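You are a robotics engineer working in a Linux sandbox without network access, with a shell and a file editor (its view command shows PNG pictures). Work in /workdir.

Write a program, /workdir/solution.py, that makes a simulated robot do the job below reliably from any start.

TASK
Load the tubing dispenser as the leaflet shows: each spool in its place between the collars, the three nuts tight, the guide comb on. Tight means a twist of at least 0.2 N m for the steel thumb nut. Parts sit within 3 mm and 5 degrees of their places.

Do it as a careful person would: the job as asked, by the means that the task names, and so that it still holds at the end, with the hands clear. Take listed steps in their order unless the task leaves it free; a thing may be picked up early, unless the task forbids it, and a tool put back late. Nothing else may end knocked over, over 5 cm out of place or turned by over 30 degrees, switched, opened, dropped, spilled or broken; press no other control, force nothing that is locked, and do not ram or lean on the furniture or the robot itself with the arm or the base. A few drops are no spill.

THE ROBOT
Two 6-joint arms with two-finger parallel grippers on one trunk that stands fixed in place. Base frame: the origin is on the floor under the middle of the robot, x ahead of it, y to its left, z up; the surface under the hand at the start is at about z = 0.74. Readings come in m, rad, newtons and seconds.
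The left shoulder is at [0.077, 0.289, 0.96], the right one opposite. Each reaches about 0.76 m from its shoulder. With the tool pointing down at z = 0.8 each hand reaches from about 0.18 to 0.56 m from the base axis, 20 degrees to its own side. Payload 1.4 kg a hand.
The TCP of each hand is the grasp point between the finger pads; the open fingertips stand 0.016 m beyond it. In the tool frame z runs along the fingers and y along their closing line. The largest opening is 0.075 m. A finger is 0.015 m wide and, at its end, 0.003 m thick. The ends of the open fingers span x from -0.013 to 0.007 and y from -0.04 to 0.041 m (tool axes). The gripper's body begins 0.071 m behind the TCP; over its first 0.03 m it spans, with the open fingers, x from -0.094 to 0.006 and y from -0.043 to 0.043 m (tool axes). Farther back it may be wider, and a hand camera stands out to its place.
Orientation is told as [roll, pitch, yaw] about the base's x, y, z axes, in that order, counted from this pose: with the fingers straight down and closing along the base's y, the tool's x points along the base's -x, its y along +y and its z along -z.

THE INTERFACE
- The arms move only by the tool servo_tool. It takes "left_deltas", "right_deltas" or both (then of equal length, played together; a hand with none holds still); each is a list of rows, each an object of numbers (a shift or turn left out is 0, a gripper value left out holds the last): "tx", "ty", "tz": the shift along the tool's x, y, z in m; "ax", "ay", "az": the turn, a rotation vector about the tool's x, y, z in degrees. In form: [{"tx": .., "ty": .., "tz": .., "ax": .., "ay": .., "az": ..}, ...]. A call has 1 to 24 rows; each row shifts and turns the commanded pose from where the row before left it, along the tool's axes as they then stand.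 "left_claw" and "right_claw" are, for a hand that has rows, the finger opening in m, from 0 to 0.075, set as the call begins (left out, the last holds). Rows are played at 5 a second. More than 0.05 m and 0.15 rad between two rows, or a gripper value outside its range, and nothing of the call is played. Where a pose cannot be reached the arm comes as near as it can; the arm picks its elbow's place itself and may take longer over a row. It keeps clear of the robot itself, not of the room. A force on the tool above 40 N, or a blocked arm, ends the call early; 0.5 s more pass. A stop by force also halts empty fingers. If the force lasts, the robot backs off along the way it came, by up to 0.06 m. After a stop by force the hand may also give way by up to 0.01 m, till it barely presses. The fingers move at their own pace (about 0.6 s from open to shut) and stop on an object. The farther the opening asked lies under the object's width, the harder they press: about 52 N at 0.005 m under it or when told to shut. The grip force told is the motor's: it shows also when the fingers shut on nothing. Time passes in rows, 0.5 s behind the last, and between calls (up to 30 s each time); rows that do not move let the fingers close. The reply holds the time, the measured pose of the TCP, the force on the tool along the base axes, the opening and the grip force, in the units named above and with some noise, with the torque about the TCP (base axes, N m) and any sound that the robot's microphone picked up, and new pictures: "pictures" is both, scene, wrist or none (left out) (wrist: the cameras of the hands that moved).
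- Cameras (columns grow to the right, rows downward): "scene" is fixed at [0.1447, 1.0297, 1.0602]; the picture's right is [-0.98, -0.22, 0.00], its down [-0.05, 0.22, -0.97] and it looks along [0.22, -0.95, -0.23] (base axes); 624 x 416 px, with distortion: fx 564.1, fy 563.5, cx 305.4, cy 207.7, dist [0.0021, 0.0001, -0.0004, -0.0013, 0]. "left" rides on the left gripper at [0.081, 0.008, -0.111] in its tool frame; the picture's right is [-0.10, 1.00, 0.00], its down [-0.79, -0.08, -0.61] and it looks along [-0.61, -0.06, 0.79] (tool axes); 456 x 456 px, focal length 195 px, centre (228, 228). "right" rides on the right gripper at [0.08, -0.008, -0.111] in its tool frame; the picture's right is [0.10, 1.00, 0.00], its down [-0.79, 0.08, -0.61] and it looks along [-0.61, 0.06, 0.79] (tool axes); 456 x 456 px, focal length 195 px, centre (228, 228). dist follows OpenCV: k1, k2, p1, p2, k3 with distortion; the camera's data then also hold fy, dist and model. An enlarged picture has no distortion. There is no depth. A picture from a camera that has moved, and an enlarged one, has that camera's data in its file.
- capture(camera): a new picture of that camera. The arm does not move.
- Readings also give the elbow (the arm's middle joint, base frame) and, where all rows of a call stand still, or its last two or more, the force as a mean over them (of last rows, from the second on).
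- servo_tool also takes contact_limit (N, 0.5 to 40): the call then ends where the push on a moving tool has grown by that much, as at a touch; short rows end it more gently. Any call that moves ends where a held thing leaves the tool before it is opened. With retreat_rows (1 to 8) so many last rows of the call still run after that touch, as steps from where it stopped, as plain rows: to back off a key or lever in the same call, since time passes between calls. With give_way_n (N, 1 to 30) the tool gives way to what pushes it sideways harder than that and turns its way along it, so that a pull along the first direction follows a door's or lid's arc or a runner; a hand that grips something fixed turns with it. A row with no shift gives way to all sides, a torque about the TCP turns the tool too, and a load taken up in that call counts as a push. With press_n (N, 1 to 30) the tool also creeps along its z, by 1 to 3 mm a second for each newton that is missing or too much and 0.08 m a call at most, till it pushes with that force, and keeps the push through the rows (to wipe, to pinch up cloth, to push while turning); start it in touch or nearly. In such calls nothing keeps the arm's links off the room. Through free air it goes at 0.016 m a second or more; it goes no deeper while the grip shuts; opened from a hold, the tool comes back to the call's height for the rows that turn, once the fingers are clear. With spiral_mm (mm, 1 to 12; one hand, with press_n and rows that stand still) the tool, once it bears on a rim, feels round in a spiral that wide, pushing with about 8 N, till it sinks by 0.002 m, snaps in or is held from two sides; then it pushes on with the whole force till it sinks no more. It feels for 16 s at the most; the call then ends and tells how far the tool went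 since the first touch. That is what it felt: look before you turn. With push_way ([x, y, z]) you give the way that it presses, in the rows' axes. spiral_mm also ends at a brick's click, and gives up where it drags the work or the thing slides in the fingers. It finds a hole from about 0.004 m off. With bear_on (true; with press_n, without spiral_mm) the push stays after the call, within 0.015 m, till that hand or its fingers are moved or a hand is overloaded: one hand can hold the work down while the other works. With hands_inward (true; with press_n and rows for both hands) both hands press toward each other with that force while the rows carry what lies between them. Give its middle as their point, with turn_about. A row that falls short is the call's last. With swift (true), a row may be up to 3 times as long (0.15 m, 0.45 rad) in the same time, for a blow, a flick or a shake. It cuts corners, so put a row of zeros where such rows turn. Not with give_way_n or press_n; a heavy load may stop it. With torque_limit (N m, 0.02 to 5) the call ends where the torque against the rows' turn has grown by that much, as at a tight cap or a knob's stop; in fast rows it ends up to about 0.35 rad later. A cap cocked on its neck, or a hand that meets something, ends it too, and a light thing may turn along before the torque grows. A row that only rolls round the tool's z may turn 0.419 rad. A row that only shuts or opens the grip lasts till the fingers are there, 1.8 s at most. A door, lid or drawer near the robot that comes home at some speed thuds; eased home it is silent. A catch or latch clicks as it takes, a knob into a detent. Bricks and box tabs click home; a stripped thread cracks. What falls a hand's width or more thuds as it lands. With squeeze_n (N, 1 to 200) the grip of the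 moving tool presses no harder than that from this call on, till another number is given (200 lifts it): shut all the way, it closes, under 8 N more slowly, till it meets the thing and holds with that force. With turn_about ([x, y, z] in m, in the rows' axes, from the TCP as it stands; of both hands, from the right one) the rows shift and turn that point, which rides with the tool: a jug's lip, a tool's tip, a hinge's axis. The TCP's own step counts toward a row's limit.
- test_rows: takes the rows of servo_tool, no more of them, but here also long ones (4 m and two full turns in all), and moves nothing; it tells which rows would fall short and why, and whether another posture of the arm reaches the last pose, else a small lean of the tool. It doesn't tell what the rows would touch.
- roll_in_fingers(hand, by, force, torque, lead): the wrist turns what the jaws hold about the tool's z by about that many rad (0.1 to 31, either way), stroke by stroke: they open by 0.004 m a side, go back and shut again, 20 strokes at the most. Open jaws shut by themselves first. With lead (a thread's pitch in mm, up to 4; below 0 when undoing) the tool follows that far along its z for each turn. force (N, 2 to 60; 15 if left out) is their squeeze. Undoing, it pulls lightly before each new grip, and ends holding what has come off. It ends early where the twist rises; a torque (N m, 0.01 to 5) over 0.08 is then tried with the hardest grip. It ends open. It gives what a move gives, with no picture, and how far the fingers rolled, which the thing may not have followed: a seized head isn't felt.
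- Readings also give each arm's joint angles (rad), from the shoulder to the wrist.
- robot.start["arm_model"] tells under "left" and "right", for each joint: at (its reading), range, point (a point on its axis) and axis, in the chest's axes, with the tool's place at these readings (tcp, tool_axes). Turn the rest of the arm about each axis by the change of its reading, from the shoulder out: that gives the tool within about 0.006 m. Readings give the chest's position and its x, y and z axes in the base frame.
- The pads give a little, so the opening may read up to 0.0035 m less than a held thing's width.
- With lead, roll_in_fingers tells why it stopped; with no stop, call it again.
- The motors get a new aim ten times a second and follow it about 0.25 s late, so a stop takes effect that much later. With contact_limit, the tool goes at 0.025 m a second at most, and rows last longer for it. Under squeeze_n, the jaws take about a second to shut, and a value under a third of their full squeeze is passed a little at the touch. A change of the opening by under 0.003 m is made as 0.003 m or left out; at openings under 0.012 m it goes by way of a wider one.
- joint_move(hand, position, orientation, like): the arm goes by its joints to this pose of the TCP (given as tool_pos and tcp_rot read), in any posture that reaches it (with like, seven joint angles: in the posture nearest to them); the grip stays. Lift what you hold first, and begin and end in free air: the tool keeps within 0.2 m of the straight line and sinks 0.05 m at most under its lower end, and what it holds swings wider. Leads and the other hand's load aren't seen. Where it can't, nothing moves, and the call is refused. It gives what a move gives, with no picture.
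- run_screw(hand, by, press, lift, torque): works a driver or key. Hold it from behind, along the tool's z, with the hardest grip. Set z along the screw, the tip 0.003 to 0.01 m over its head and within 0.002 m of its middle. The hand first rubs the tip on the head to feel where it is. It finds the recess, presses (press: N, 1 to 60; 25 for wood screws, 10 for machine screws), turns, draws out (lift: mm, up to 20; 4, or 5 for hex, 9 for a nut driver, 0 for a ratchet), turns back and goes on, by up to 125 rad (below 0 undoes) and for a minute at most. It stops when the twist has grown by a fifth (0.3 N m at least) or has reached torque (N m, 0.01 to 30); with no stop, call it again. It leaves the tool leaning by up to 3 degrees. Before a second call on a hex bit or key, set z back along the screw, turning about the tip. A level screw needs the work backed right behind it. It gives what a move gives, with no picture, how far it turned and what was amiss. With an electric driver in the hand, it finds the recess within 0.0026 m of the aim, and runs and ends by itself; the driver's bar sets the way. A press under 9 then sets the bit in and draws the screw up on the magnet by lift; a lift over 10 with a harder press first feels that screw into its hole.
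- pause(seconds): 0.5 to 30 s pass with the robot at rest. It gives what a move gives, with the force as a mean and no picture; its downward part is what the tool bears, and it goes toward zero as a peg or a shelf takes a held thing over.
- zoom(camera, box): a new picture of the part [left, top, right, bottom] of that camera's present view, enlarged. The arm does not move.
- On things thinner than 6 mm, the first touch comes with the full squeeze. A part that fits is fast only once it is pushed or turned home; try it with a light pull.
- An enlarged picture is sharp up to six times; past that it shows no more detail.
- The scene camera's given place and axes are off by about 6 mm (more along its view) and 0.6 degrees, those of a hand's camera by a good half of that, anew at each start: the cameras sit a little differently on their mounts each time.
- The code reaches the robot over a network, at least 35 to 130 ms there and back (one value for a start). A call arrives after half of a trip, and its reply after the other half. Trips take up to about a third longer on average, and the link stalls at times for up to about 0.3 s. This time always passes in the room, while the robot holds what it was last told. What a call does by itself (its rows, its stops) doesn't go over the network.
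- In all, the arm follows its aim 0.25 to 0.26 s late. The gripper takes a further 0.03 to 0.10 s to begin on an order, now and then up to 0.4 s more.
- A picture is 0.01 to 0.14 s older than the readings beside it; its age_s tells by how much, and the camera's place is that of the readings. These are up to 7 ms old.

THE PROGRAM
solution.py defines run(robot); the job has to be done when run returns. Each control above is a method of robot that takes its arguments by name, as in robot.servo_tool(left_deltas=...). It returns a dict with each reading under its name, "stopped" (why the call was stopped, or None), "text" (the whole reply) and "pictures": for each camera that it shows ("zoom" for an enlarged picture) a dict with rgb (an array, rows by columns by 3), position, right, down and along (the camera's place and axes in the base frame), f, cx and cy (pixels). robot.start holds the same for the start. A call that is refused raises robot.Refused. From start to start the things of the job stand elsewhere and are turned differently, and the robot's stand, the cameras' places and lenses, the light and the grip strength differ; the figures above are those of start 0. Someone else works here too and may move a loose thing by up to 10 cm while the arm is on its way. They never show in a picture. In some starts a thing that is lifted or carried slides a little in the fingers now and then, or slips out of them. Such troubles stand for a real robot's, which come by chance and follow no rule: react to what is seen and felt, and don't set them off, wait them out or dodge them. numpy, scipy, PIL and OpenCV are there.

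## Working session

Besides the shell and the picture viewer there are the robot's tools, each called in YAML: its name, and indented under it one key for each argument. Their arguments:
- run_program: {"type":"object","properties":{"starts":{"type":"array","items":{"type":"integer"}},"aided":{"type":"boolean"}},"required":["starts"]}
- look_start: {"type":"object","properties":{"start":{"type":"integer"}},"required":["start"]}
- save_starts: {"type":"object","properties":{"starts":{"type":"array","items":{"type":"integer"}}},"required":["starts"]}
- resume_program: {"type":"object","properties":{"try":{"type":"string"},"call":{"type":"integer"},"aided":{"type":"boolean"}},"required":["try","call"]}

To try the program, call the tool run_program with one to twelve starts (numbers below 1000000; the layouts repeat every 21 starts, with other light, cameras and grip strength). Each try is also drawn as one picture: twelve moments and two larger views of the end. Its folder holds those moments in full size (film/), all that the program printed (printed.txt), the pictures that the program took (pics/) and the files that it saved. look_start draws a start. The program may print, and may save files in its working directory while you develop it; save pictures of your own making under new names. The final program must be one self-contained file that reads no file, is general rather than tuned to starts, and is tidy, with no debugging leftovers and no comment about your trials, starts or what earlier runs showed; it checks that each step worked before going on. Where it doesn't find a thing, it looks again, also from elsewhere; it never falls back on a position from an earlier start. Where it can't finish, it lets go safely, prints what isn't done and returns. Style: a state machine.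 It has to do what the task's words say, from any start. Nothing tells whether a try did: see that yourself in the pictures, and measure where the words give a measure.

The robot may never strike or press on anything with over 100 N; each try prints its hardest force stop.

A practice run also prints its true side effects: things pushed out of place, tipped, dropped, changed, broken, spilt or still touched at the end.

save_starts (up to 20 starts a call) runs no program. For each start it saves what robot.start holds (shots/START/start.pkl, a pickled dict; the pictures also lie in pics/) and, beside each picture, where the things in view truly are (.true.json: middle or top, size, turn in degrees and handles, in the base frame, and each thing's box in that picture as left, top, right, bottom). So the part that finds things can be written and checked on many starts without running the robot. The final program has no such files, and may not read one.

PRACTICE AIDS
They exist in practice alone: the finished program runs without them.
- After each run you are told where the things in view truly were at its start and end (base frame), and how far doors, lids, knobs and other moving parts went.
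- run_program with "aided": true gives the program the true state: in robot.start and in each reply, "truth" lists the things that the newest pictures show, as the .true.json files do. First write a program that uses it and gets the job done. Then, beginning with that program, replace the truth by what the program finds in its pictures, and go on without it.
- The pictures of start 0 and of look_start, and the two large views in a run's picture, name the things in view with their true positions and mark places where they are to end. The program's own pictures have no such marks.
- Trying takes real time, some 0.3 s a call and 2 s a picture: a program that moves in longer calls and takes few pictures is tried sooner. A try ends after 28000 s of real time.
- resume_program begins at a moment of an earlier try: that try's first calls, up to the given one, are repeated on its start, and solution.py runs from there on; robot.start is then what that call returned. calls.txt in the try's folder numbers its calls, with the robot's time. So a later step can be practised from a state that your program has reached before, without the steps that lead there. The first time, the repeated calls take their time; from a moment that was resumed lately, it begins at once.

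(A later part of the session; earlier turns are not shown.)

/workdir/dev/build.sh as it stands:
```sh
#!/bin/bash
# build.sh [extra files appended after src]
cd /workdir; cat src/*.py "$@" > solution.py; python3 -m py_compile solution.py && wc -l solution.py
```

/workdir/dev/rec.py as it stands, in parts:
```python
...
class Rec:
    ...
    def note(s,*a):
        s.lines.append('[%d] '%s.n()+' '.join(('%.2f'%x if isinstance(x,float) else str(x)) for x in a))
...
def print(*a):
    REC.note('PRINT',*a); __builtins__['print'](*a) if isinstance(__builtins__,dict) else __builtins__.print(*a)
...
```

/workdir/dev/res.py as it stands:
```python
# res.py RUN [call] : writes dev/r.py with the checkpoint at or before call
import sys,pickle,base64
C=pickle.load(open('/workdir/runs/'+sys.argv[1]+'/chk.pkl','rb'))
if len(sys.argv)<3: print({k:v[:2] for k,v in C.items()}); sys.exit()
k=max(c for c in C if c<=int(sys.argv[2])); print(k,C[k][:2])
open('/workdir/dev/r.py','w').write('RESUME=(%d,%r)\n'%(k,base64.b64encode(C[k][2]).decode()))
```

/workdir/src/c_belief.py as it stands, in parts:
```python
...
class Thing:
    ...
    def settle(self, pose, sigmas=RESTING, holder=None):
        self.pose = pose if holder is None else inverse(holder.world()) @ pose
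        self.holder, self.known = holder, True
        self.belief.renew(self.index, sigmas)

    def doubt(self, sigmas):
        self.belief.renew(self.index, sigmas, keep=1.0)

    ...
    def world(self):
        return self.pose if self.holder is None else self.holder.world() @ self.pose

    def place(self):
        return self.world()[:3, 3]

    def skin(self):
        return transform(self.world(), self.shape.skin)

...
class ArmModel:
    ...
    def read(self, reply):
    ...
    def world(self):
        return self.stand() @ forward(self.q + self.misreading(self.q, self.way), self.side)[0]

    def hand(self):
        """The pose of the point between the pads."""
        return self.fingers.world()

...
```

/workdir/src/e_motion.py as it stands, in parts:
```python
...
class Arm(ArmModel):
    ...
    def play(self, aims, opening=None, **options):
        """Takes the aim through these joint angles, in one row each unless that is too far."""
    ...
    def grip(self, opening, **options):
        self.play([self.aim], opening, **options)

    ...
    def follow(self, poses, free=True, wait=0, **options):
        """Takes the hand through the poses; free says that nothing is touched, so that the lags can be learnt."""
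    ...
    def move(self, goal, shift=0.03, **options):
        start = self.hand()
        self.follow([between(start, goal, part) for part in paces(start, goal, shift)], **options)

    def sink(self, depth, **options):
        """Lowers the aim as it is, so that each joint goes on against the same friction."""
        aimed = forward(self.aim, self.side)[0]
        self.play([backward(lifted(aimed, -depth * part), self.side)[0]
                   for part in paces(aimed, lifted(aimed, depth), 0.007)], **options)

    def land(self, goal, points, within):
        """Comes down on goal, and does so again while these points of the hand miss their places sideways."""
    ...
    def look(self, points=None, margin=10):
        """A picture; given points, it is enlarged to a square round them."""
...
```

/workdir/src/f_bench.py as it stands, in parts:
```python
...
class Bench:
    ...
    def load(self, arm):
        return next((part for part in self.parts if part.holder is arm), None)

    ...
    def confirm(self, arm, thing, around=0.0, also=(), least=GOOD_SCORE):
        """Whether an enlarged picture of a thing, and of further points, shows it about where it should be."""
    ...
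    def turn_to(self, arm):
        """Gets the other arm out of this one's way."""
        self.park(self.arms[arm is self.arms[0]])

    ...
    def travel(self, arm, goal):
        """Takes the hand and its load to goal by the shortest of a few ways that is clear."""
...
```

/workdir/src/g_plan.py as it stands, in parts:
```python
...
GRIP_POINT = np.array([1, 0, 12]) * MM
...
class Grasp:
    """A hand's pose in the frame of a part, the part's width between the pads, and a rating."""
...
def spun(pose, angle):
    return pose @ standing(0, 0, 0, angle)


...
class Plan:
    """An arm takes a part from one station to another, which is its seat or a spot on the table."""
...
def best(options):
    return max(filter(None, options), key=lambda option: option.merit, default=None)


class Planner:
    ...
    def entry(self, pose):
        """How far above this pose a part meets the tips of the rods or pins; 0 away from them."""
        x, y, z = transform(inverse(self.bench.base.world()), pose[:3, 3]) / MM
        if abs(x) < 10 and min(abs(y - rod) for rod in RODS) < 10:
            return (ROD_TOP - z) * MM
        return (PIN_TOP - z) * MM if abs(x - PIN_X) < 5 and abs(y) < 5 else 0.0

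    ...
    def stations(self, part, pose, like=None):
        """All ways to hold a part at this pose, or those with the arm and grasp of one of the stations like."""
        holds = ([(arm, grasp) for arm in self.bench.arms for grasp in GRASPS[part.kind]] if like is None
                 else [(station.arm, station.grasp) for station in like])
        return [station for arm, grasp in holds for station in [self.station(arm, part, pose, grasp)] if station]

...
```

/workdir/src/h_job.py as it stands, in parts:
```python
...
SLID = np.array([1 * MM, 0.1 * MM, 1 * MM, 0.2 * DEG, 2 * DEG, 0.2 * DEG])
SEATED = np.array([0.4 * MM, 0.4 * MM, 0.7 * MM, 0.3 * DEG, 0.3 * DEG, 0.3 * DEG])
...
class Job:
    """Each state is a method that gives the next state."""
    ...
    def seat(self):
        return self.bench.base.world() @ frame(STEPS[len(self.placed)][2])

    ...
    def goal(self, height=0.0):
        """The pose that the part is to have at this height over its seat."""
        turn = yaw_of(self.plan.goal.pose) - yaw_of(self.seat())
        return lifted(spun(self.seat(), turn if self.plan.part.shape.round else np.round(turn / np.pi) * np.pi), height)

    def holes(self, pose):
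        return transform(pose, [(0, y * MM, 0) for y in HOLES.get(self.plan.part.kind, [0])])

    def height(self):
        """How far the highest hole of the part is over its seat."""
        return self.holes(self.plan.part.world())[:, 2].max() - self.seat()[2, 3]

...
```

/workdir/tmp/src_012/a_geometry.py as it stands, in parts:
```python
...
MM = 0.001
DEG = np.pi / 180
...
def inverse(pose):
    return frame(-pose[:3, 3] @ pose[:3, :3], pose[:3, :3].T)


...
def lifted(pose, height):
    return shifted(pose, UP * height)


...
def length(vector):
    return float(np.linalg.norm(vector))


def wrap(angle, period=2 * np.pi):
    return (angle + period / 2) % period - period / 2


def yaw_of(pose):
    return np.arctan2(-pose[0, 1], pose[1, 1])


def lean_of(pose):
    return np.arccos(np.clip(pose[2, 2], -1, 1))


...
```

View /workdir/tmp/a.png

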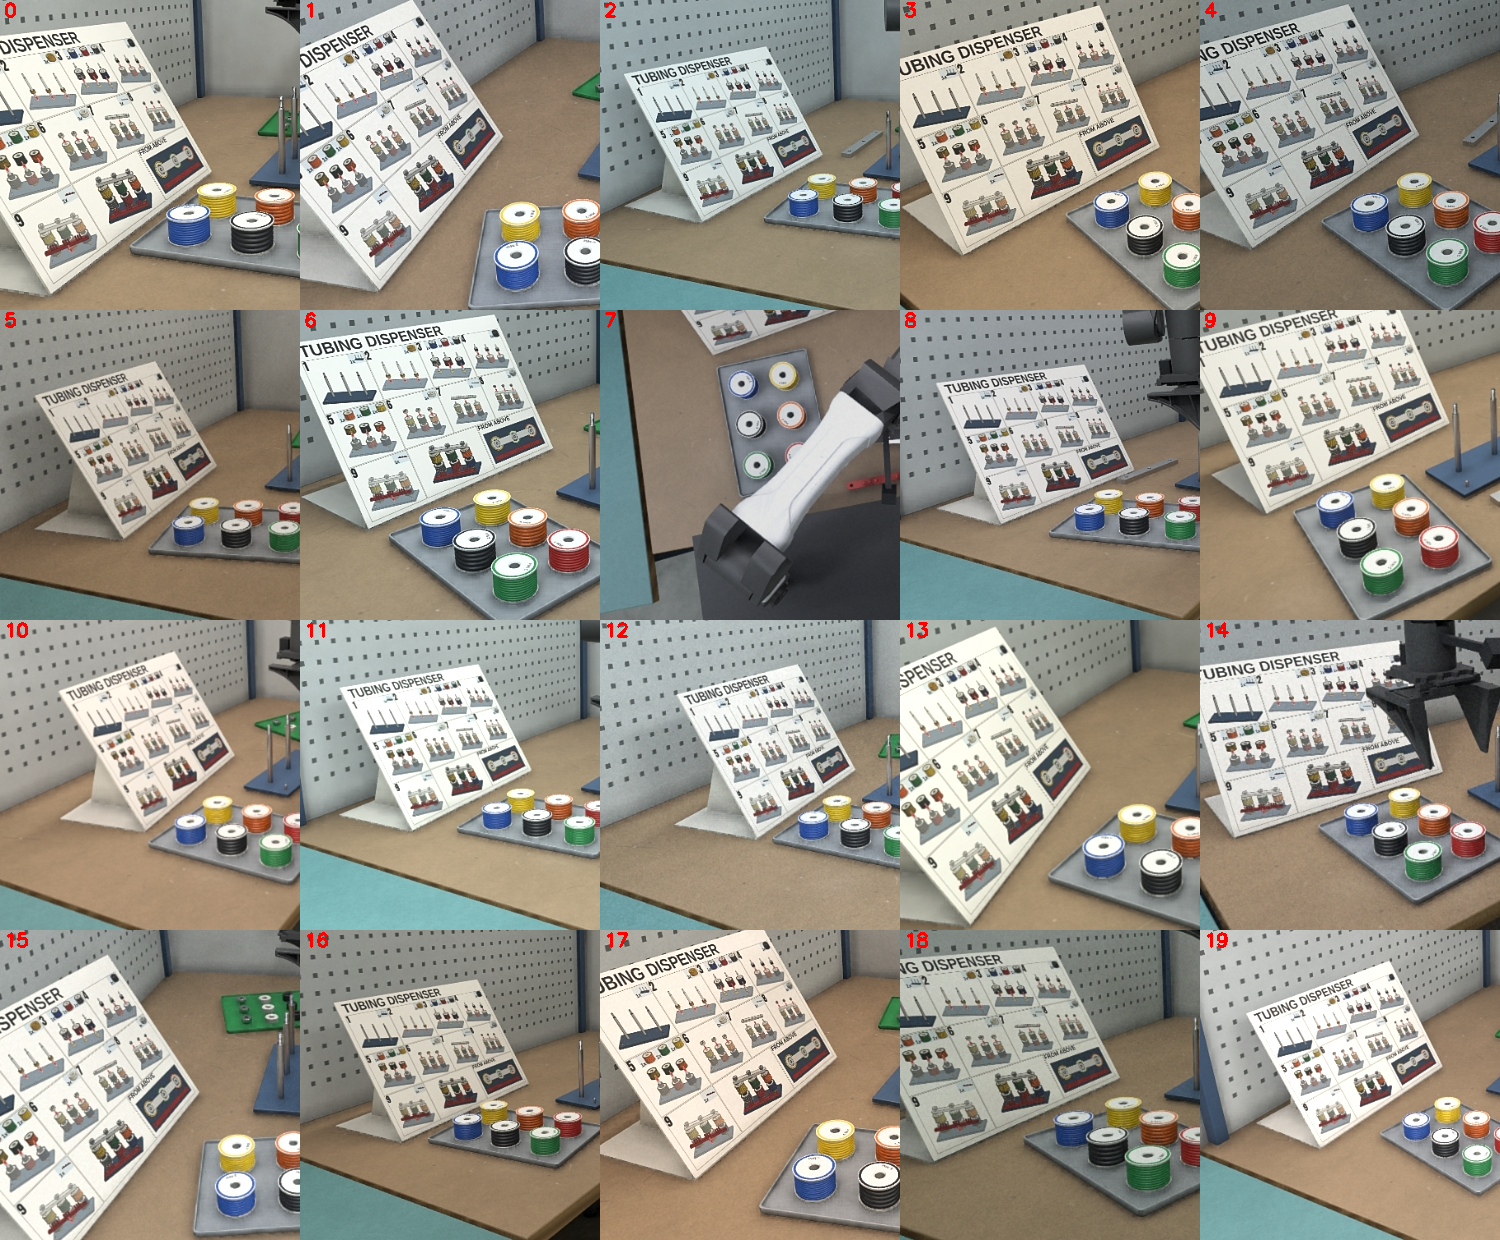

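```bash
cd /workdir; python3 - <<'E'
import cv2,numpy as np,glob
def ld(s): return cv2.resize(cv2.imread(glob.glob(f'shots/{s}/pics/*scene.png')[0])[60:416,0:330],None,fx=3,fy=3,interpolation=cv2.INTER_CUBIC)
ref=ld(3); sift=cv2.SIFT_create(); m=np.zeros(ref.shape[:2],np.uint8); cv2.fillPoly(m,[np.array([(0,270),(620,110),(820,590),(200,830),(0,600)])],255)
k0,d0=sift.detectAndCompute(ref,m); ims=[]
for s in range(20):
    im=ld(s); k,d=sift.detectAndCompute(im,None)
    ms=[a for a,b in cv2.BFMatcher().knnMatch(d0,d,k=2) if a.distance<0.8*b.distance]
    H,_=cv2.findHomography(np.float32([k[a.trainIdx].pt for a in ms]),np.float32([k0[a.queryIdx].pt for a in ms]),cv2.RANSAC,4) if len(ms)>8 else (None,0)
    w=cv2.warpPerspective(im,H,ref.shape[1::-1]) if H is not None else ref*0
    w=np.hstack([w[200:380,380:560],w[560:740,370:570]]); cv2.putText(w,str(s),(4,16),0,0.6,(0,0,255),2); ims.append(w)
cv2.imwrite('tmp/a.png',np.vstack([np.hstack(ims[i:i+4]) for i in range(0,20,4)]))
E
```

```text
(no output)
```

View /workdir/tmp/a.png

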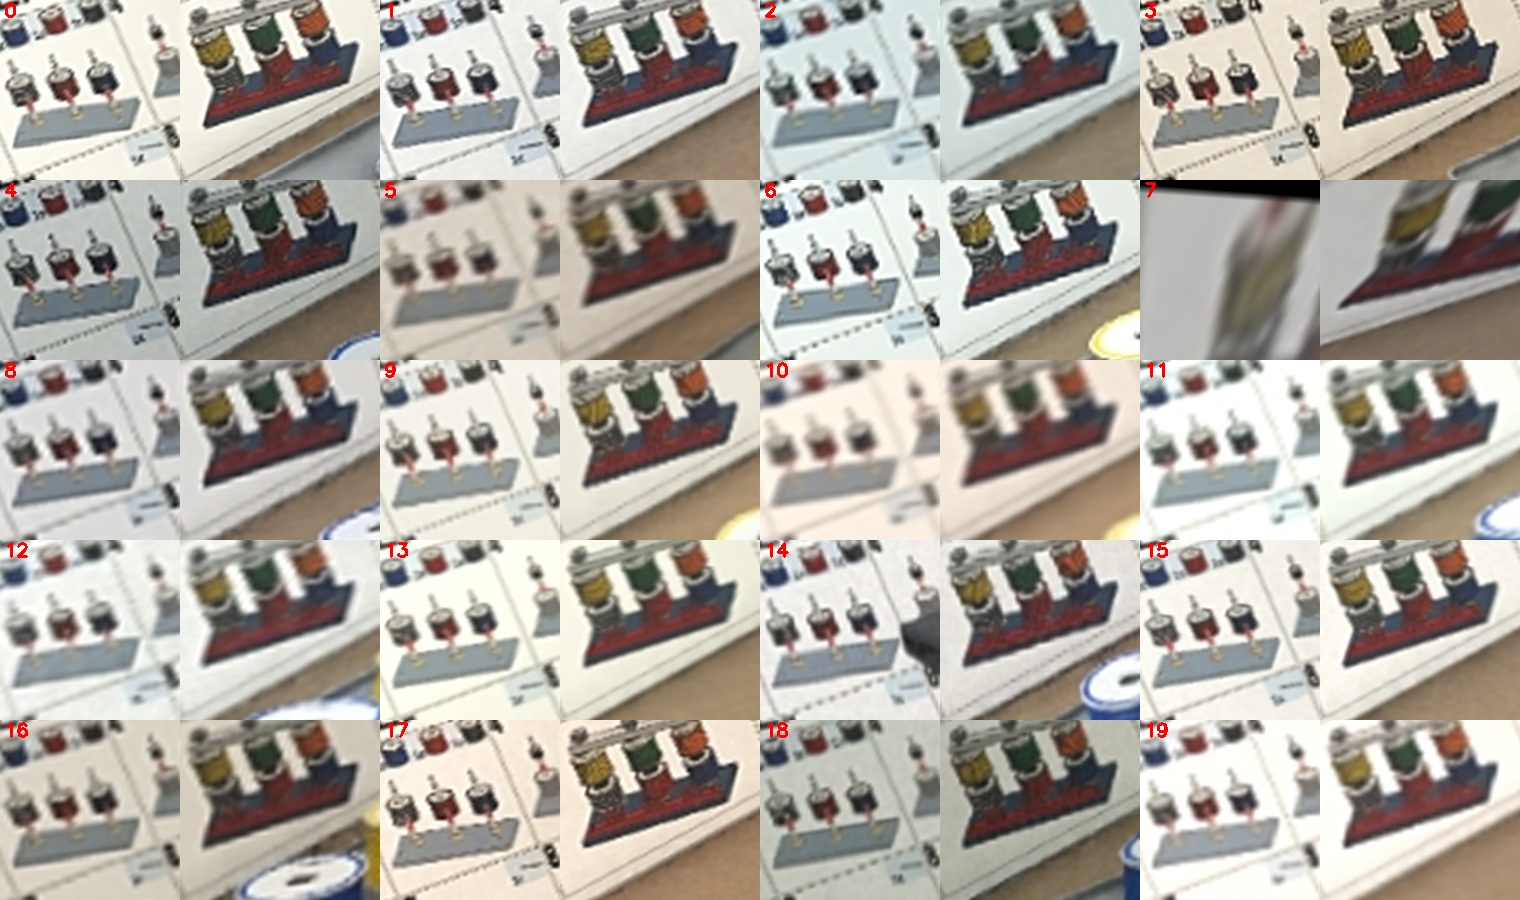

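```bash
cd /workdir; python3 dev/res.py 019_start13 362; cat > dev/x.py <<'E'
MOST_TROUBLES=0
def tn(job):
    p=job.plan.part.place()
    c=[t for t in (REC.truth or []) if 'nut' in t['name']]
    if not c: return None
    t=min(c,key=lambda t:length(np.array(t['middle'])-p)); return {k:v for k,v in t.items() if k not in('box',)}
def rep(job,tag):
    arm=job.plan.arm; r=arm.reply
    REC.note(tag,'h',job.height()/MM,'off',(job.holes(job.goal())-job.holes(job.plan.part.world()))[0,:2]/MM,'lean',lean_of(job.plan.part.world())/DEG,'F',r[arm.name+'_force'],'M',np.array(r[arm.name+'_moment'])*100,'op',arm.opening/MM,'lag',(arm.aim-arm.q)*1000)
def exp(self):
    bench,arm,part=self.bench,self.plan.arm,self.plan.part; sweep=self.plan.goal.sweep
    gate=self.planner.entry(self.seat())
    REC.note('sweep',sweep/DEG,'gate',gate/MM); rep(self,'start')
    arm.sink(self.height()-gate+0.005); rep(self,'sunk')
    bench.confirm(arm,part,0.03); REC.note(tn(self)); rep(self,'seen')
    hold=inverse(part.world())@arm.hand()
    h=self.height()
    def at(a,h): return spun(self.goal(h),-a)@hold
    n=int(sweep/0.13)+1
    arm.follow([at(sweep*(i+1)/n,h-0.003) for i in range(n)],free=False); rep(self,'turned')
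    part.doubt(SLID); bench.confirm(arm,part,0.03); REC.note(tn(self)); rep(self,'seen')
    for k in range(3):
        h=self.height()
        arm.follow([at(sweep*(1-(i+1)/n),h) for i in range(n)],free=False,wait=3,opening=0.037); rep(self,'back')
        arm.look(part.skin()); REC.note(tn(self))
        arm.follow([at(sweep*(i+1)/n,h-0.001) for i in range(n)],free=False,wait=6,opening=0,squeeze_n=25); rep(self,'turned')
        arm.look(part.skin()); REC.note(tn(self))
    return None
def HOOK(job):
    Job.start_nut=exp; job.state=job.start_nut
E
dev/build.sh dev/rec.py dev/x.py dev/r.py
```

```text
362 ('start_nut', 16)
1601 solution.py
```

resume_program:
  try: "019_start13"
  call: 362
  aided: true

```text
start 13: the program ran to its end; ended at 519 s after 2 calls; force stops 0; side effects: td nut0 is still touched; picture: runs/020_start13/film.png
truly, at the start (base frame, m): brass foot collar middle [0.398, -0.138, 0.75], turned -103.0 degrees; brass foot collar middle [0.384, -0.198, 0.75], turned -103.0 degrees; brass foot collar middle [0.371, -0.259, 0.75], turned -103.0 degrees; black tubing spool middle [0.463, 0.379, 0.762], turned -25.0 degrees; red tubing spool middle [0.368, 0.299, 0.762], turned 175.0 degrees; blue tubing spool middle [0.551, 0.372, 0.762], turned 15.0 degrees; black spacer middle [0.459, -0.151, 0.753], turned -103.0 degrees; black spacer middle [0.445, -0.212, 0.753], turned -103.0 degrees; black spacer middle [0.431, -0.272, 0.753], turned -103.0 degrees; yellow tubing spool middle [0.543, 0.284, 0.762], turned -105.0 degrees; green tubing spool middle [0.376, 0.387, 0.762], turned -65.0 degrees; orange tubing spool middle [0.456, 0.292, 0.762], turned -145.0 degrees; white brake collar middle [0.519, -0.165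, 0.75], turned -103.0 degrees; white brake collar middle [0.505, -0.226, 0.75], turned -103.0 degrees; white brake collar middle [0.492, -0.286, 0.75], turned -103.0 degrees; top bar middle [0.372, 0.067, 0.746], turned -88.0 degrees
truly, at the end (base frame, m): black tubing spool middle [0.49, 0.158, 0.782], turned -54.0 degrees; red tubing spool middle [0.49, 0.07, 0.782], turned 146.0 degrees; blue tubing spool middle [0.49, -0.018, 0.782], turned -29.0 degrees; black spacer middle [0.489, 0.158, 0.809], turned -72.0 degrees; black spacer middle [0.49, -0.018, 0.809], turned -78.0 degrees; black spacer middle [0.49, 0.07, 0.809], turned -68.0 degrees; yellow tubing spool middle [0.49, 0.158, 0.836], turned -122.0 degrees; green tubing spool middle [0.49, 0.07, 0.836], turned -108.0 degrees; white brake collar middle [0.49, 0.158, 0.86], turned -65.0 degrees; white brake collar middle [0.49, -0.018, 0.86], turned -80.0 degrees; white brake collar middle [0.49, 0.07, 0.86], turned -69.0 degrees; top bar middle [0.49, 0.07, 0.873], turned -90.0 degrees; tube guide comb middle [0.294, 0.07, 0.755], turned -103.0 degrees; steel thumb nut middle [0.49, 0.158, 0.894], turned -28.0 degrees; steel thumb nut middle [0.566, -0.239, 0.751], turned -103.0 degrees; steel thumb nut middle [0.552, -0.3, 0.751], turned -103.0 degrees
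 if hasattr(job,'step') else job.state()
              ~~~~~~~~^^
  File "solution.py", line 1309, in step
    return self.state()
           ~~~~~~~~~~^^
  File "solution.py", line 1585, in exp
    bench.confirm(arm,part,0.03); REC.note(tn(self)); rep(self,'seen')
                                           ~~^^^^^^
  File "solution.py", line 1576, in tn
    t=min(c,key=lambda t:length(np.array(t['middle'])-p)); return {k:v for k,v in t.items() if k not in('box',)}
  File "solution.py", line 1576, in <lambda>
    t=min(c,key=lambda t:length(np.array(t['middle'])-p)); return {k:v for k,v in t.items() if k not in('box',)}
                                         ~^^^^^^^^^^
KeyError: 'middle'

placed 16 calls 364 real 4 s
```

```bash
cd /workdir; python3 - <<'E'
import pickle
log,_=pickle.load(open('runs/020_start13/log.pkl','rb'))
for t in log[-1][2]['truth'][-5:]: print(t)
print(log[-2][2]['text'])
E
cat runs/020_start13/notes.txt | head -5
```

```text
{'name': 'white brake collar', 'centre': [0.49, 0.07, 0.86], 'size': [0.032, 0.032, 0.012], 'yaw': -69.0, 'tilt': 0, 'foot_top_z': [0.854, 0.866]}
{'name': 'top bar', 'centre': [0.49, 0.07, 0.873], 'size': [0.216, 0.026, 0.012], 'yaw': -90.0, 'tilt': 0, 'foot_top_z': [0.867, 0.879]}
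{'name': 'tube guide comb', 'centre': [0.294, 0.07, 0.755], 'size': [0.24, 0.016, 0.03], 'yaw': -103.0, 'tilt': 0, 'foot_top_z': [0.74, 0.77]}
{'name': 'steel thumb nut', 'centre': [0.49, 0.158, 0.894], 'size': [0.026, 0.026, 0.015], 'yaw': -28.0, 'tilt': 0, 'foot_top_z': [0.887, 0.902]}
{'name': 'steel thumb nut', 'centre': [0.566, -0.239, 0.751], 'size': [0.026, 0.026, 0.015], 'yaw': -103.0, 'tilt': 0, 'foot_top_z': [0.744, 0.759]}
clock: 518.8
left_tool_pos: [0.3554, 0.3663, 0.9795]
left_tcp_rot: [-0.021, -0.124, 0.272]
left_force: [1.7, 0.9, 0.4]
left_moment: [-0.02, -0.02, -0.02]
left_opening: 0.0455
left_grip_force: 0.1
left_joint angles: [-0.236, 0.168, 0.0, 1.63, 1.218, 1.555, 0.037]
left_elbow: [0.122, 0.315, 1.2199]
right_tool_pos: [0.4866, 0.1545, 0.9185]
right_tcp_rot: [0.0, -0.939, 1.517]
right_force: [3.5, 1.4, 2.2]
right_moment: [-0.12, 0.01, -0.05]
right_opening: 0.0247
right_grip_force: 52.9
right_joint angles: [0.689, 1.004, 0.0, 0.789, 0.604, 0.934, -0.572]
right_elbow: [0.2472, -0.1459, 1.1018]
right joints allow a turn about the tool's z of: [2.618, -1.396]
chest position: [0.0001, -0.0001, 0.9601]
chest axes: [[1.0, 0.0, 0.0], [0.0, 1.0, 0.0001], [0.0, -0.0001, 1.0]]
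[362] == exp 16
[362] sweep 80.00 gate 8.00
[362] start h 10.89 off [0.6 0.7] lean 0.27 F [2.6, 3.1, 0.2] M [-2. -1.  1.] op 24.70 lag [  3.2 -21.7  10.2 -17.8  -7.4   5. ]
[363] sunk h 6.43 off [0.9 1.1] lean 0.15 F [3.5, 1.4, 2.2] M [-12.   1.  -5.] op 24.70 lag [  5.1 -13.4   7.7 -19.8  -9.4   3. ]
[364]    fit nut 0.42/49 | 
```

```bash
cd /workdir; sed -i "s/t\['middle'\]/t['centre']/; s/return {k:v for k,v in t.items() if k not in('box',)}/return '   TRUTH %s yaw %s tilt %s %s'%(t['centre'],t['yaw'],t['tilt'],t['foot_top_z'])/" dev/x.py; dev/build.sh dev/rec.py dev/x.py dev/r.py
```

```text
1601 solution.py
```

resume_program:
  try: "019_start13"
  call: 362
  aided: true

```text
start 13: the program ran to its end; ended at 550 s after 16 calls; force stops 0; side effects: td nut0 is still touched; picture: runs/021_start13/film.png
truly, at the start (base frame, m): brass foot collar middle [0.398, -0.138, 0.75], turned -103.0 degrees; brass foot collar middle [0.384, -0.198, 0.75], turned -103.0 degrees; brass foot collar middle [0.371, -0.259, 0.75], turned -103.0 degrees; black tubing spool middle [0.463, 0.379, 0.762], turned -25.0 degrees; red tubing spool middle [0.368, 0.299, 0.762], turned 175.0 degrees; blue tubing spool middle [0.551, 0.372, 0.762], turned 15.0 degrees; black spacer middle [0.459, -0.151, 0.753], turned -103.0 degrees; black spacer middle [0.445, -0.212, 0.753], turned -103.0 degrees; black spacer middle [0.431, -0.272, 0.753], turned -103.0 degrees; yellow tubing spool middle [0.543, 0.284, 0.762], turned -105.0 degrees; green tubing spool middle [0.376, 0.387, 0.762], turned -65.0 degrees; orange tubing spool middle [0.456, 0.292, 0.762], turned -145.0 degrees; white brake collar middle [0.519, -0.165, 0.75], turned -103.0 degrees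; white brake collar middle [0.505, -0.226, 0.75], turned -103.0 degrees; white brake collar middle [0.492, -0.286, 0.75], turned -103.0 degrees; top bar middle [0.372, 0.067, 0.746], turned -88.0 degrees
truly, at the end (base frame, m): black tubing spool middle [0.49, 0.158, 0.782], turned -54.0 degrees; red tubing spool middle [0.49, 0.07, 0.782], turned 146.0 degrees; blue tubing spool middle [0.49, -0.018, 0.782], turned -29.0 degrees; black spacer middle [0.489, 0.158, 0.809], turned -72.0 degrees; black spacer middle [0.49, 0.07, 0.809], turned -68.0 degrees; yellow tubing spool middle [0.49, 0.158, 0.836], turned -122.0 degrees; green tubing spool middle [0.49, 0.07, 0.836], turned -108.0 degrees; orange tubing spool middle [0.49, -0.018, 0.836], turned 180.0 degrees; white brake collar middle [0.49, 0.158, 0.86], turned -65.0 degrees; white brake collar middle [0.49, 0.07, 0.86], turned -69.0 degrees; top bar middle [0.49, 0.07, 0.873], turned -90.0 degrees; tube guide comb middle [0.294, 0.07, 0.755], turned -103.0 degrees; steel thumb nut middle [0.49, 0.158, 0.893], turned 91.0 degrees; dispenser base middle [0.48, 0.07, 0.814], turned -90.0 degrees; grey parts tray middle [0.46, 0.335, 0.745], turned -95.0 degrees; leaflet middle [0.78, 0.336, 0.873], turned -80.0 degrees
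placed 16 calls 378 real 34 s
```

```bash
cd /workdir; cat runs/021_start13/notes.txt | cut -c1-200
```

```text
[362] == exp 16
[362] sweep 80.00 gate 8.00
[362] start h 10.89 off [0.6 0.7] lean 0.27 F [2.6, 3.1, 0.2] M [-2. -1.  1.] op 24.70 lag [  3.2 -21.7  10.2 -17.8  -7.4   5. ]
[363] sunk h 6.43 off [0.9 1.1] lean 0.15 F [3.5, 1.4, 2.2] M [-12.   1.  -5.] op 24.70 lag [  5.1 -13.4   7.7 -19.8  -9.4   3. ]
[364]    fit nut 0.45/49 | 
[364]    TRUTH [0.49, 0.158, 0.894] yaw -28.0 tilt 0 [0.887, 0.902]
[364] seen h 6.50 off [-0.   1.9] lean 0.29 F [3.5, 1.4, 2.2] M [-12.   1.  -5.] op 24.70 lag [  5.1 -13.4   7.7 -19.8  -9.4   3. ]
[365] turned h 5.58 off [1.3 0.2] lean 0.35 F [-4.5, -6.8, -1.1] M [ 6. -5.  5.] op 24.70 lag [ 4.9 15.9 -6.8 -6.6  9.4  3.4]
[366]    fit nut 0.95/51 | 
[366]    TRUTH [0.49, 0.158, 0.894] yaw -108.0 tilt 0 [0.886, 0.901]
[366] seen h 7.61 off [1.1 0.1] lean 0.39 F [-4.5, -6.8, -1.1] M [ 6. -5.  5.] op 24.70 lag [ 4.9 15.9 -6.8 -6.6  9.4  3.4]
[367] back h 9.86 off [-0.9 -0.6] lean 0.30 F [-6.6, -3.7, -1.0] M [ 1. -6. -4.] op 36.70 lag [ -4.7  21.7 -25.4  19.9 -12.5  -6.9]
[368]    TRUTH [0.49, 0.158, 0.894] yaw -108.0 tilt 0 [0.886, 0.901]
[369] turned h 10.16 off [-0.9 -0.5] lean 0.14 F [-3.6, -6.7, -0.4] M [15.  3.  6.] op 24.30 lag [  4.2  16.5 -12.2   9.9  10.6   9.9]
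[370]    TRUTH [0.49, 0.158, 0.894] yaw 172.0 tilt 0 [0.886, 0.901]
[371] back h 13.42 off [-1.1 -0.4] lean 0.19 F [-6.0, -4.3, -0.5] M [ 0. -6. -5.] op 37.30 lag [ -3.6  17.8 -15.7  12.6 -10.9  -6.8]
[372]    TRUTH [0.49, 0.158, 0.894] yaw 172.0 tilt 0 [0.886, 0.901]
[373] turned h 12.88 off [-1.5 -0.5] lean 0.42 F [-4.6, -7.0, -0.5] M [4. 0. 8.] op 24.80 lag [  6.3  19.3 -17.4  15.3  15.5   9.9]
[374]    TRUTH [0.49, 0.158, 0.893] yaw 92.0 tilt 0 [0.886, 0.901]
[375] back h 16.33 off [-0.3 -0.9] lean 0.32 F [-6.6, -4.0, -1.3] M [ 3. -2. -8.] op 36.70 lag [ -5.8  23.2 -25.5  19.  -13.9  -7.8]
[376]    TRUTH [0.49, 0.158, 0.893] yaw 92.0 tilt 0 [0.886, 0.901]
[377] turned h 17.92 off [-1.7 -1.8] lean 0.82 F [0.0, -1.5, -0.3] M [ 0. -1.  3.] op 0.00 lag [  5.3  24.7 -22.6  23.8  15.7  10. ]
[378]    TRUTH [0.49, 0.158, 0.893] yaw 91.0 tilt 0 [0.886, 0.901]
```

```bash
cd /workdir; cat > dev/x.py <<'E'
MOST_TROUBLES=0
def tn(job,k='nut'):
    p=job.plan.part.place()
    c=[t for t in (REC.truth or []) if k in t['name']]
    if not c: return ''
    t=min(c,key=lambda t:length(np.array(t['centre'])-p)); return '   TRUTH %s yaw %s tilt %s %s'%(t['centre'],t['yaw'],t['tilt'],t['foot_top_z'])
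def rep(job,tag):
    arm=job.plan.arm; r=arm.reply; p=arm.hand()@inverse(job.plan.grasp.hand)
    REC.note(tag,'h',(p[2,3]-job.seat()[2,3])/MM,'off',(p-job.goal())[:2,3]/MM,'yaw',wrap(yaw_of(p)-yaw_of(job.goal()))/DEG,'F',r[arm.name+'_force'],'M',np.array(r[arm.name+'_moment'])*100,'op',arm.opening/MM,r[arm.name+'_grip_force'])
def turn_nut(self, first, last, height, **options):
    count = int(abs(last - first) / 0.13) + 1
    self.plan.arm.follow([spun(self.goal(height), -angle) @ self.plan.grasp.hand for angle in np.linspace(first, last, count + 1)[1:]], **options)
def exp(self):
    bench,arm,part=self.bench,self.plan.arm,self.plan.part; sweep=self.plan.goal.sweep
    gate=self.planner.entry(self.seat())
    arm.sink(self.height()-gate+0.005); rep(self,'sunk')
    self.plan.grasp=Grasp(inverse(part.world())@arm.hand(),self.plan.grasp.width)
    turn_nut(self,0,sweep,gate-0.003,free=False); rep(self,'turned')
    arm.grip(0.04); part.settle(self.goal(gate),SEATED,bench.base)
    arm.move(lifted(arm.hand(),0.03),shift=0.015)
    st=self.planner.stations(part,self.goal(0))
    REC.note([(s.arm.name,round(180-lean_of(s.grasp.hand)/DEG),round(s.sweep/DEG),round(s.merit,2)) for s in st])
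    s=best(st); self.plan=Plan(part,s,s); arm=s.arm; sweep=s.sweep
    bench.turn_to(arm); arm.grip(0.04)
    bench.travel(arm,self.goal(0.03)@s.grasp.hand)
    bench.confirm(arm,bench.base); bench.confirm(arm,part,0.03); REC.note(self.height()/MM,tn(self))
    arm.land(self.goal(gate)@s.grasp.hand,[GRIP_POINT],2*MM)
    done=80*DEG; self.h=gate
    self.done=done
    return self.tighten
def tighten(self):
    bench,arm,part=self.bench,self.plan.arm,self.plan.part; sweep=self.plan.goal.sweep
    h=max(8*MM-self.done/(2*np.pi)*1.25*MM,0)
    turn_nut(self,0,sweep,h,free=False,wait=6,opening=0,squeeze_n=20); rep(self,'turned'); self.done+=sweep
    if self.done>5*2*np.pi:
        arm.look(); REC.note(self.done/DEG,tn(self),tn(self,'bar'))
    turn_nut(self,sweep,0,h,wait=3,opening=0.037); rep(self,'   back')
    return self.tighten if self.done<7.2*2*np.pi else None
def HOOK(job):
    Job.start_nut=exp; Job.tighten=tighten; job.state=job.start_nut
E
dev/build.sh dev/rec.py dev/x.py dev/r.py
```

```text
1611 solution.py
```

resume_program:
  try: "019_start13"
  call: 362
  aided: true

```text
start 13: the program ran to its end; ended at 771 s after 59 calls; force stops 0; side effects: none; picture: runs/022_start13/film.png
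truly, at the start (base frame, m): brass foot collar middle [0.398, -0.138, 0.75], turned -103.0 degrees; brass foot collar middle [0.384, -0.198, 0.75], turned -103.0 degrees; brass foot collar middle [0.371, -0.259, 0.75], turned -103.0 degrees; black tubing spool middle [0.463, 0.379, 0.762], turned -25.0 degrees; red tubing spool middle [0.368, 0.299, 0.762], turned 175.0 degrees; blue tubing spool middle [0.551, 0.372, 0.762], turned 15.0 degrees; black spacer middle [0.459, -0.151, 0.753], turned -103.0 degrees; black spacer middle [0.445, -0.212, 0.753], turned -103.0 degrees; black spacer middle [0.431, -0.272, 0.753], turned -103.0 degrees; yellow tubing spool middle [0.543, 0.284, 0.762], turned -105.0 degrees; green tubing spool middle [0.376, 0.387, 0.762], turned -65.0 degrees; orange tubing spool middle [0.456, 0.292, 0.762], turned -145.0 degrees; white brake collar middle [0.519, -0.165, 0.75], turned -103.0 degrees; white brake collar middle [0.505, -0.226, 0.75], turned -103.0 degrees; white brake collar middle [0.492, -0.286, 0.75], turned -103.0 degrees; top bar middle [0.372, 0.067, 0.746], turned -88.0 degrees
truly, at the end (base frame, m): black tubing spool middle [0.49, 0.158, 0.782], turned -55.0 degrees; red tubing spool middle [0.49, 0.07, 0.782], turned 146.0 degrees; blue tubing spool middle [0.49, -0.018, 0.782], turned -29.0 degrees; black spacer middle [0.49, 0.158, 0.809], turned -73.0 degrees; black spacer middle [0.49, -0.019, 0.809], turned -78.0 degrees; black spacer middle [0.49, 0.07, 0.809], turned -68.0 degrees; yellow tubing spool middle [0.49, 0.158, 0.836], turned -122.0 degrees; green tubing spool middle [0.49, 0.069, 0.836], turned -108.0 degrees; orange tubing spool middle [0.49, -0.018, 0.836], turned 180.0 degrees;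 white brake collar middle [0.49, 0.158, 0.86], turned -65.0 degrees; white brake collar middle [0.49, -0.018, 0.86], turned -80.0 degrees; white brake collar middle [0.49, 0.07, 0.86], turned -69.0 degrees; top bar middle [0.49, 0.07, 0.873], turned -90.0 degrees; tube guide comb middle [0.294, 0.07, 0.755], turned -103.0 degrees; steel thumb nut middle [0.49, 0.158, 0.887], turned -15.0 degrees; steel thumb nut middle [0.566, -0.239, 0.751], turned -103.0 degrees
placed 16 calls 421 real 211 s
```

```bash
cd /workdir; grep -v "== " runs/022_start13/notes.txt | cut -c1-400
```

```text
[363] sunk h 6.99 off [-0.9  0.6] yaw -0.17 F [3.5, 1.4, 2.2] M [-12.   1.  -5.] op 24.70 52.90
[364] turned h 6.41 off [-1.5 -0.1] yaw -79.70 F [-0.4, -2.0, 0.0] M [ 5. -1.  4.] op 24.70 53.20
[366] [('right', 40, 30, np.float64(0.34)), ('right', 45, 60, np.float64(0.76)), ('right', 50, 80, np.float64(0.92)), ('right', 55, 70, np.float64(0.83)), ('right', 60, 70, np.float64(0.82)), ('left', 10, 120, np.float64(1.18)), ('left', 15, 120, np.float64(1.28)), ('left', 20, 120, np.float64(1.29)), ('left', 25, 120, np.float64(1.29)), ('left', 30, 120, np.float64(1.29)), ('left', 35, 120, np.fl
[370]    fit base 0.93/106 | 
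[371]    fit nut 0.89/61 | 
[371] 7.68    TRUTH [0.49, 0.158, 0.894] yaw -107.0 tilt 0 [0.886, 0.901]
[372]    land [-0.2  1.3] high [-0.8]
[373] turned h 3.13 off [-0.3  1.5] yaw -119.88 F [-6.0, 0.5, -1.4] M [ -1. -15.   5.] op 25.20 15.70
[374]    back h 7.32 off [ 1.  -0.6] yaw -0.26 F [-2.4, 0.5, -0.3] M [ 0. -1. -4.] op 37.30 0.00
[375] turned h 7.31 off [-0.2  0.5] yaw -119.46 F [0.3, -0.3, -0.1] M [1. 7. 3.] op 25.00 16.10
[376]    back h 6.53 off [-0.  -0.7] yaw 0.15 F [-3.2, 1.7, -0.8] M [-2.  0. -3.] op 37.10 0.10
[377] turned h 6.55 off [-0.3  1. ] yaw -119.53 F [-4.7, 0.3, -0.6] M [ 9. -1.  4.] op 25.00 16.50
[378]    back h 7.94 off [ 0.4 -1. ] yaw -0.30 F [0.6, 0.4, 0.7] M [ 0.  1. -3.] op 37.10 0.00
[379] turned h 7.07 off [-0.3  1.7] yaw -119.48 F [-6.3, 0.5, 0.7] M [  5. -15.   2.] op 25.00 16.10
[380]    back h 7.10 off [ 0.1 -0.4] yaw 0.05 F [1.8, 0.3, -0.2] M [-2.  8. -6.] op 37.10 0.10
[381] turned h 6.17 off [-0.5  1.3] yaw -119.32 F [-6.1, 0.6, 0.1] M [  5. -15.   4.] op 24.80 16.10
[382]    back h 6.32 off [-0.6 -1.5] yaw -0.07 F [-2.8, 0.8, -1.3] M [-4.  2. -3.] op 36.70 0.10
[383] turned h 6.03 off [-0.4  1.6] yaw -119.65 F [-5.9, 0.6, -0.1] M [  8. -17.   6.] op 24.70 15.80
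[384]    back h 4.77 off [-1.3 -0.6] yaw 0.23 F [-3.9, 2.4, -1.0] M [ 0. -3. -1.] op 36.50 0.00
[385] turned h 4.83 off [-0.6  2. ] yaw -119.60 F [-0.1, 0.2, 0.2] M [5. 0. 5.] op 24.70 16.20
[386]    back h 5.53 off [-1.1 -0.9] yaw -0.22 F [-2.1, 1.2, -0.1] M [-6.  4. -4.] op 36.50 0.00
[387] turned h 5.33 off [-0.7  1.9] yaw -119.65 F [-3.4, 1.0, 0.6] M [ 1. -9.  7.] op 24.70 16.40
[388]    back h 5.80 off [ 0.5 -1.7] yaw 0.08 F [1.2, -0.2, 0.9] M [-5.  5. -1.] op 36.50 0.10
[389] turned h 5.06 off [-0.7  1.3] yaw -119.73 F [-5.4, 1.6, -1.5] M [  2. -17.   6.] op 24.70 15.60
[390]    back h 4.06 off [-0.6 -0.6] yaw 0.13 F [-4.0, 2.6, -2.2] M [-3.  1. -5.] op 36.50 0.10
[391] turned h 3.99 off [-0.5  0.9] yaw -119.61 F [1.0, 0.4, 0.2] M [ 9. -7.  5.] op 24.70 16.10
[392]    back h 4.09 off [-0.2 -0.1] yaw -0.01 F [-3.7, 1.6, -1.0] M [ 0. -1. -6.] op 36.50 0.00
[393] turned h 3.51 off [-0.3  1.3] yaw -119.56 F [-6.0, 1.2, -0.2] M [  8. -21.   6.] op 24.70 15.80
[394]    back h 3.21 off [-0.3 -0.5] yaw 0.05 F [-3.5, 2.0, -0.2] M [-2. -2. -5.] op 36.50 0.10
[395] turned h 2.88 off [-0.4  0.9] yaw -119.64 F [-4.4, 1.1, -0.1] M [8. 3. 7.] op 24.70 16.70
[396]    back h 3.94 off [ 0.7 -1.7] yaw 0.06 F [-0.5, 1.7, 0.7] M [-1.  1. -1.] op 36.50 0.10
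[397] turned h 3.40 off [-0.4  1.7] yaw -119.53 F [-2.2, 0.3, 0.4] M [15. -3.  5.] op 24.70 16.30
[398]    back h 3.01 off [-0.4 -0.6] yaw 0.05 F [-0.3, 0.5, 0.3] M [-3.  1. -4.] op 36.50 0.00
[399] turned h 2.22 off [-0.2  1.3] yaw -119.72 F [-6.3, 1.8, 0.0] M [  8. -17.  10.] op 24.70 15.80
[400]    back h 2.08 off [-0.4 -0.8] yaw 0.31 F [-4.4, 1.9, -0.4] M [-7. -2. -6.] op 36.50 0.10
[401] turned h 2.21 off [-0.9 -0.1] yaw -119.38 F [1.0, 0.1, -0.8] M [ 1. 14.  4.] op 24.70 16.20
[402] 1880.00    TRUTH [0.49, 0.158, 0.888] yaw -91.0 tilt 0 [0.88, 0.895]    TRUTH [0.49, 0.07, 0.873] yaw -90.0 tilt 0 [0.867, 0.879]
[403]    back h 2.36 off [ 0.1 -0.8] yaw -0.07 F [-3.5, 2.1, -0.8] M [-4. -2. -5.] op 36.50 0.10
[404] turned h 2.32 off [0.  0.7] yaw -119.55 F [0.0, 0.2, 0.8] M [ 4. -5.  7.] op 24.70 15.70
[405] 2000.00    TRUTH [0.49, 0.158, 0.887] yaw 149.0 tilt 0 [0.88, 0.895]    TRUTH [0.49, 0.07, 0.873] yaw -90.0 tilt 0 [0.867, 0.879]
[406]    back h 2.16 off [ 0.1 -0.6] yaw 0.25 F [-4.5, 2.8, -0.8] M [-3. -1. -2.] op 36.50 0.00
[407] turned h 1.56 off [-0.2  0.8] yaw -119.11 F [-3.2, 1.0, 0.5] M [-4.  3.  8.] op 24.70 15.90
[408] 2120.00    TRUTH [0.49, 0.158, 0.887] yaw 30.0 tilt 0 [0.879, 0.894]    TRUTH [0.49, 0.07, 0.873] yaw -90.0 tilt 0 [0.867, 0.879]
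[409]    back h 1.47 off [ 0.2 -0.7] yaw -0.27 F [-4.4, 2.3, -0.6] M [-5. -4. -5.] op 36.50 0.00
[410] turned h 1.63 off [ 1.1 -3.3] yaw -119.01 F [-4.8, 0.0, -0.7] M [ 1.  2. 12.] op 25.00 18.40
[411] 2240.00    TRUTH [0.49, 0.158, 0.887] yaw -14.0 tilt 0 [0.879, 0.894]    TRUTH [0.49, 0.07, 0.873] yaw -90.0 tilt 0 [0.867, 0.879]
[412]    back h 1.21 off [ 0.9 -2.1] yaw 0.17 F [0.0, 0.9, 0.1] M [-1.  3. -4.] op 37.10 0.00
[413] turned h 1.11 off [ 0.7 -3.2] yaw -118.74 F [-0.4, 0.0, -0.1] M [ 5. -5. 15.] op 25.00 17.40
[414] 2360.00    TRUTH [0.49, 0.158, 0.887] yaw -15.0 tilt 0 [0.879, 0.894]    TRUTH [0.49, 0.07, 0.873] yaw -90.0 tilt 0 [0.867, 0.879]
[415]    back h 0.48 off [-0.4 -0.2] yaw 0.28 F [-4.3, 2.5, -1.5] M [-1. -2. -5.] op 37.10 0.10
[416] turned h 1.35 off [ 1.3 -3.5] yaw -118.91 F [-4.7, 0.2, -0.4] M [ 0.  0. 13.] op 25.00 17.50
[417] 2480.00    TRUTH [0.49, 0.158, 0.887] yaw -15.0 tilt 0 [0.879, 0.894]    TRUTH [0.49, 0.07, 0.873] yaw -90.0 tilt 0 [0.867, 0.879]
[418]    back h 0.80 off [0.7 0.3] yaw 0.05 F [0.7, -0.3, 1.0] M [-4.  4. -7.] op 37.10 0.00
[419] turned h 1.12 off [ 1.2 -3.8] yaw -118.77 F [0.5, -0.2, -0.2] M [1. 6. 9.] op 25.00 17.40
[420] 2600.00    TRUTH [0.49, 0.158, 0.887] yaw -15.0 tilt 0 [0.879, 0.894]    TRUTH [0.49, 0.07, 0.873] yaw -90.0 tilt 0 [0.867, 0.879]
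[421]    back h 1.21 off [ 0.7 -0.5] yaw 0.07 F [-0.5, 0.2, 0.8] M [-8. -5. -4.] op 37.10 0.10
```

```bash
cd /workdir; python3 dev/res.py 022_start13 418; python3 - <<'E'
s=open('/workdir/dev/x.py').read()
i=s.index('def tighten(self)'); j=s.index('def HOOK')
s=s[:i]+'''def tighten(self):
    bench,arm,part=self.bench,self.plan.arm,self.plan.part; sweep=self.plan.goal.sweep
    def lag(): REC.note('       lag',(arm.aim-arm.q)*1000)
    for k in range(2):
        turn_nut(self,0,10*DEG,0.001); rep(self,'free'); lag()
        arm.grip(0,squeeze_n=200); rep(self,'shut'); lag()
        a=10
        for d in (2,2,2,2,2,4,6,10,20):
            turn_nut(self,a*DEG,(a+d)*DEG,0.001,free=False); a+=d; rep(self,'turned %d'%a); lag()
            if a in (14,20,30,60): arm.look(); REC.note(tn(self),tn(self,'bar'))
        arm.play([arm.aim]*5); rep(self,'rest'); lag()
        turn_nut(self,a*DEG,0,0.001,wait=3,opening=0.037); rep(self,'   back')
        arm.look(); REC.note(tn(self),tn(self,'bar'))
    return None
'''+s[j:].replace('; job.state=job.start_nut','; job.state=job.tighten')
open('/workdir/dev/x.py','w').write(s)
E
dev/build.sh dev/rec.py dev/x.py dev/r.py
```

```text
418 ('tighten', 16)
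1617 solution.py
```

resume_program:
  try: "022_start13"
  call: 418
  aided: true

```text
start 13: the program ran to its end; ended at 759 s after 0 calls; force stops 0; side effects: none; picture: runs/023_start13/film.png
truly, at the start (base frame, m): brass foot collar middle [0.398, -0.138, 0.75], turned -103.0 degrees; brass foot collar middle [0.384, -0.198, 0.75], turned -103.0 degrees; brass foot collar middle [0.371, -0.259, 0.75], turned -103.0 degrees; black tubing spool middle [0.463, 0.379, 0.762], turned -25.0 degrees; red tubing spool middle [0.368, 0.299, 0.762], turned 175.0 degrees; blue tubing spool middle [0.551, 0.372, 0.762], turned 15.0 degrees; black spacer middle [0.459, -0.151, 0.753], turned -103.0 degrees; black spacer middle [0.445, -0.212, 0.753], turned -103.0 degrees; black spacer middle [0.431, -0.272, 0.753], turned -103.0 degrees; yellow tubing spool middle [0.543, 0.284, 0.762], turned -105.0 degrees; green tubing spool middle [0.376, 0.387, 0.762], turned -65.0 degrees; orange tubing spool middle [0.456, 0.292, 0.762], turned -145.0 degrees; white brake collar middle [0.519, -0.165, 0.75], turned -103.0 degrees; white brake collar middle [0.505, -0.226, 0.75], turned -103.0 degrees; white brake collar middle [0.492, -0.286, 0.75], turned -103.0 degrees; top bar middle [0.372, 0.067, 0.746], turned -88.0 degrees
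truly, at the end (base frame, m): black tubing spool middle [0.49, 0.158, 0.782], turned -55.0 degrees; red tubing spool middle [0.49, 0.07, 0.782], turned 146.0 degrees; blue tubing spool middle [0.49, -0.018, 0.782], turned -29.0 degrees; black spacer middle [0.49, 0.158, 0.809], turned -73.0 degrees; black spacer middle [0.49, -0.018, 0.809], turned -78.0 degrees; black spacer middle [0.49, 0.07, 0.809], turned -68.0 degrees; yellow tubing spool middle [0.49, 0.158, 0.836], turned -122.0 degrees; green tubing spool middle [0.49, 0.069, 0.836], turned -108.0 degrees; orange tubing spool middle [0.49, -0.018, 0.836], turned 180.0 degrees; white brake collar middle [0.49, 0.158, 0.86], turned -65.0 degrees; white brake collar middle [0.49, -0.018, 0.86], turned -80.0 degrees; white brake collar middle [0.49, 0.07, 0.86], turned -69.0 degrees; top bar middle [0.49, 0.07, 0.873], turned -90.0 degrees; tube guide comb middle [0.294, 0.07, 0.755], turned -103.0 degrees; steel thumb nut middle [0.49, 0.158, 0.887], turned -15.0 degrees; steel thumb nut middle [0.566, -0.239, 0.751], turned -103.0 degrees
Traceback (most recent call last):
  File "solution.py", line 1559, in run
    REC.base=RESUME[0]; job=_U(_io.BytesIO(_zl.decompress(_b64.b64decode(RESUME[1])))).load(); job.state=getattr(job,job.state)
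                                                                                                         ~~~~~~~^^^^^^^^^^^^^^^
AttributeError: 'Job' object has no attribute 'tighten'

placed 16 calls 418 real 0 s
```

```bash
cd /workdir; grep -v "== " runs/023_start13/notes.txt | cut -c1-200
```

```text
[418] PRINT Traceback (most recent call last):
  File "solution.py", line 1559, in run
    REC.base=RESUME[0]; job=_U(_io.BytesIO(_zl.decompress(_b64.b64decode(RESUME[1])))).load(); job.state=getattr(job,job.state)
                                                                                                         ~~~~~~~^^^^^^^^^^^^^^^
AttributeError: 'Job' object has no attribute 'tighten'
```

```bash
cd /workdir; echo "Job.tighten=tighten" >> dev/x.py; dev/build.sh dev/rec.py dev/x.py dev/r.py
```

```text
1618 solution.py
```

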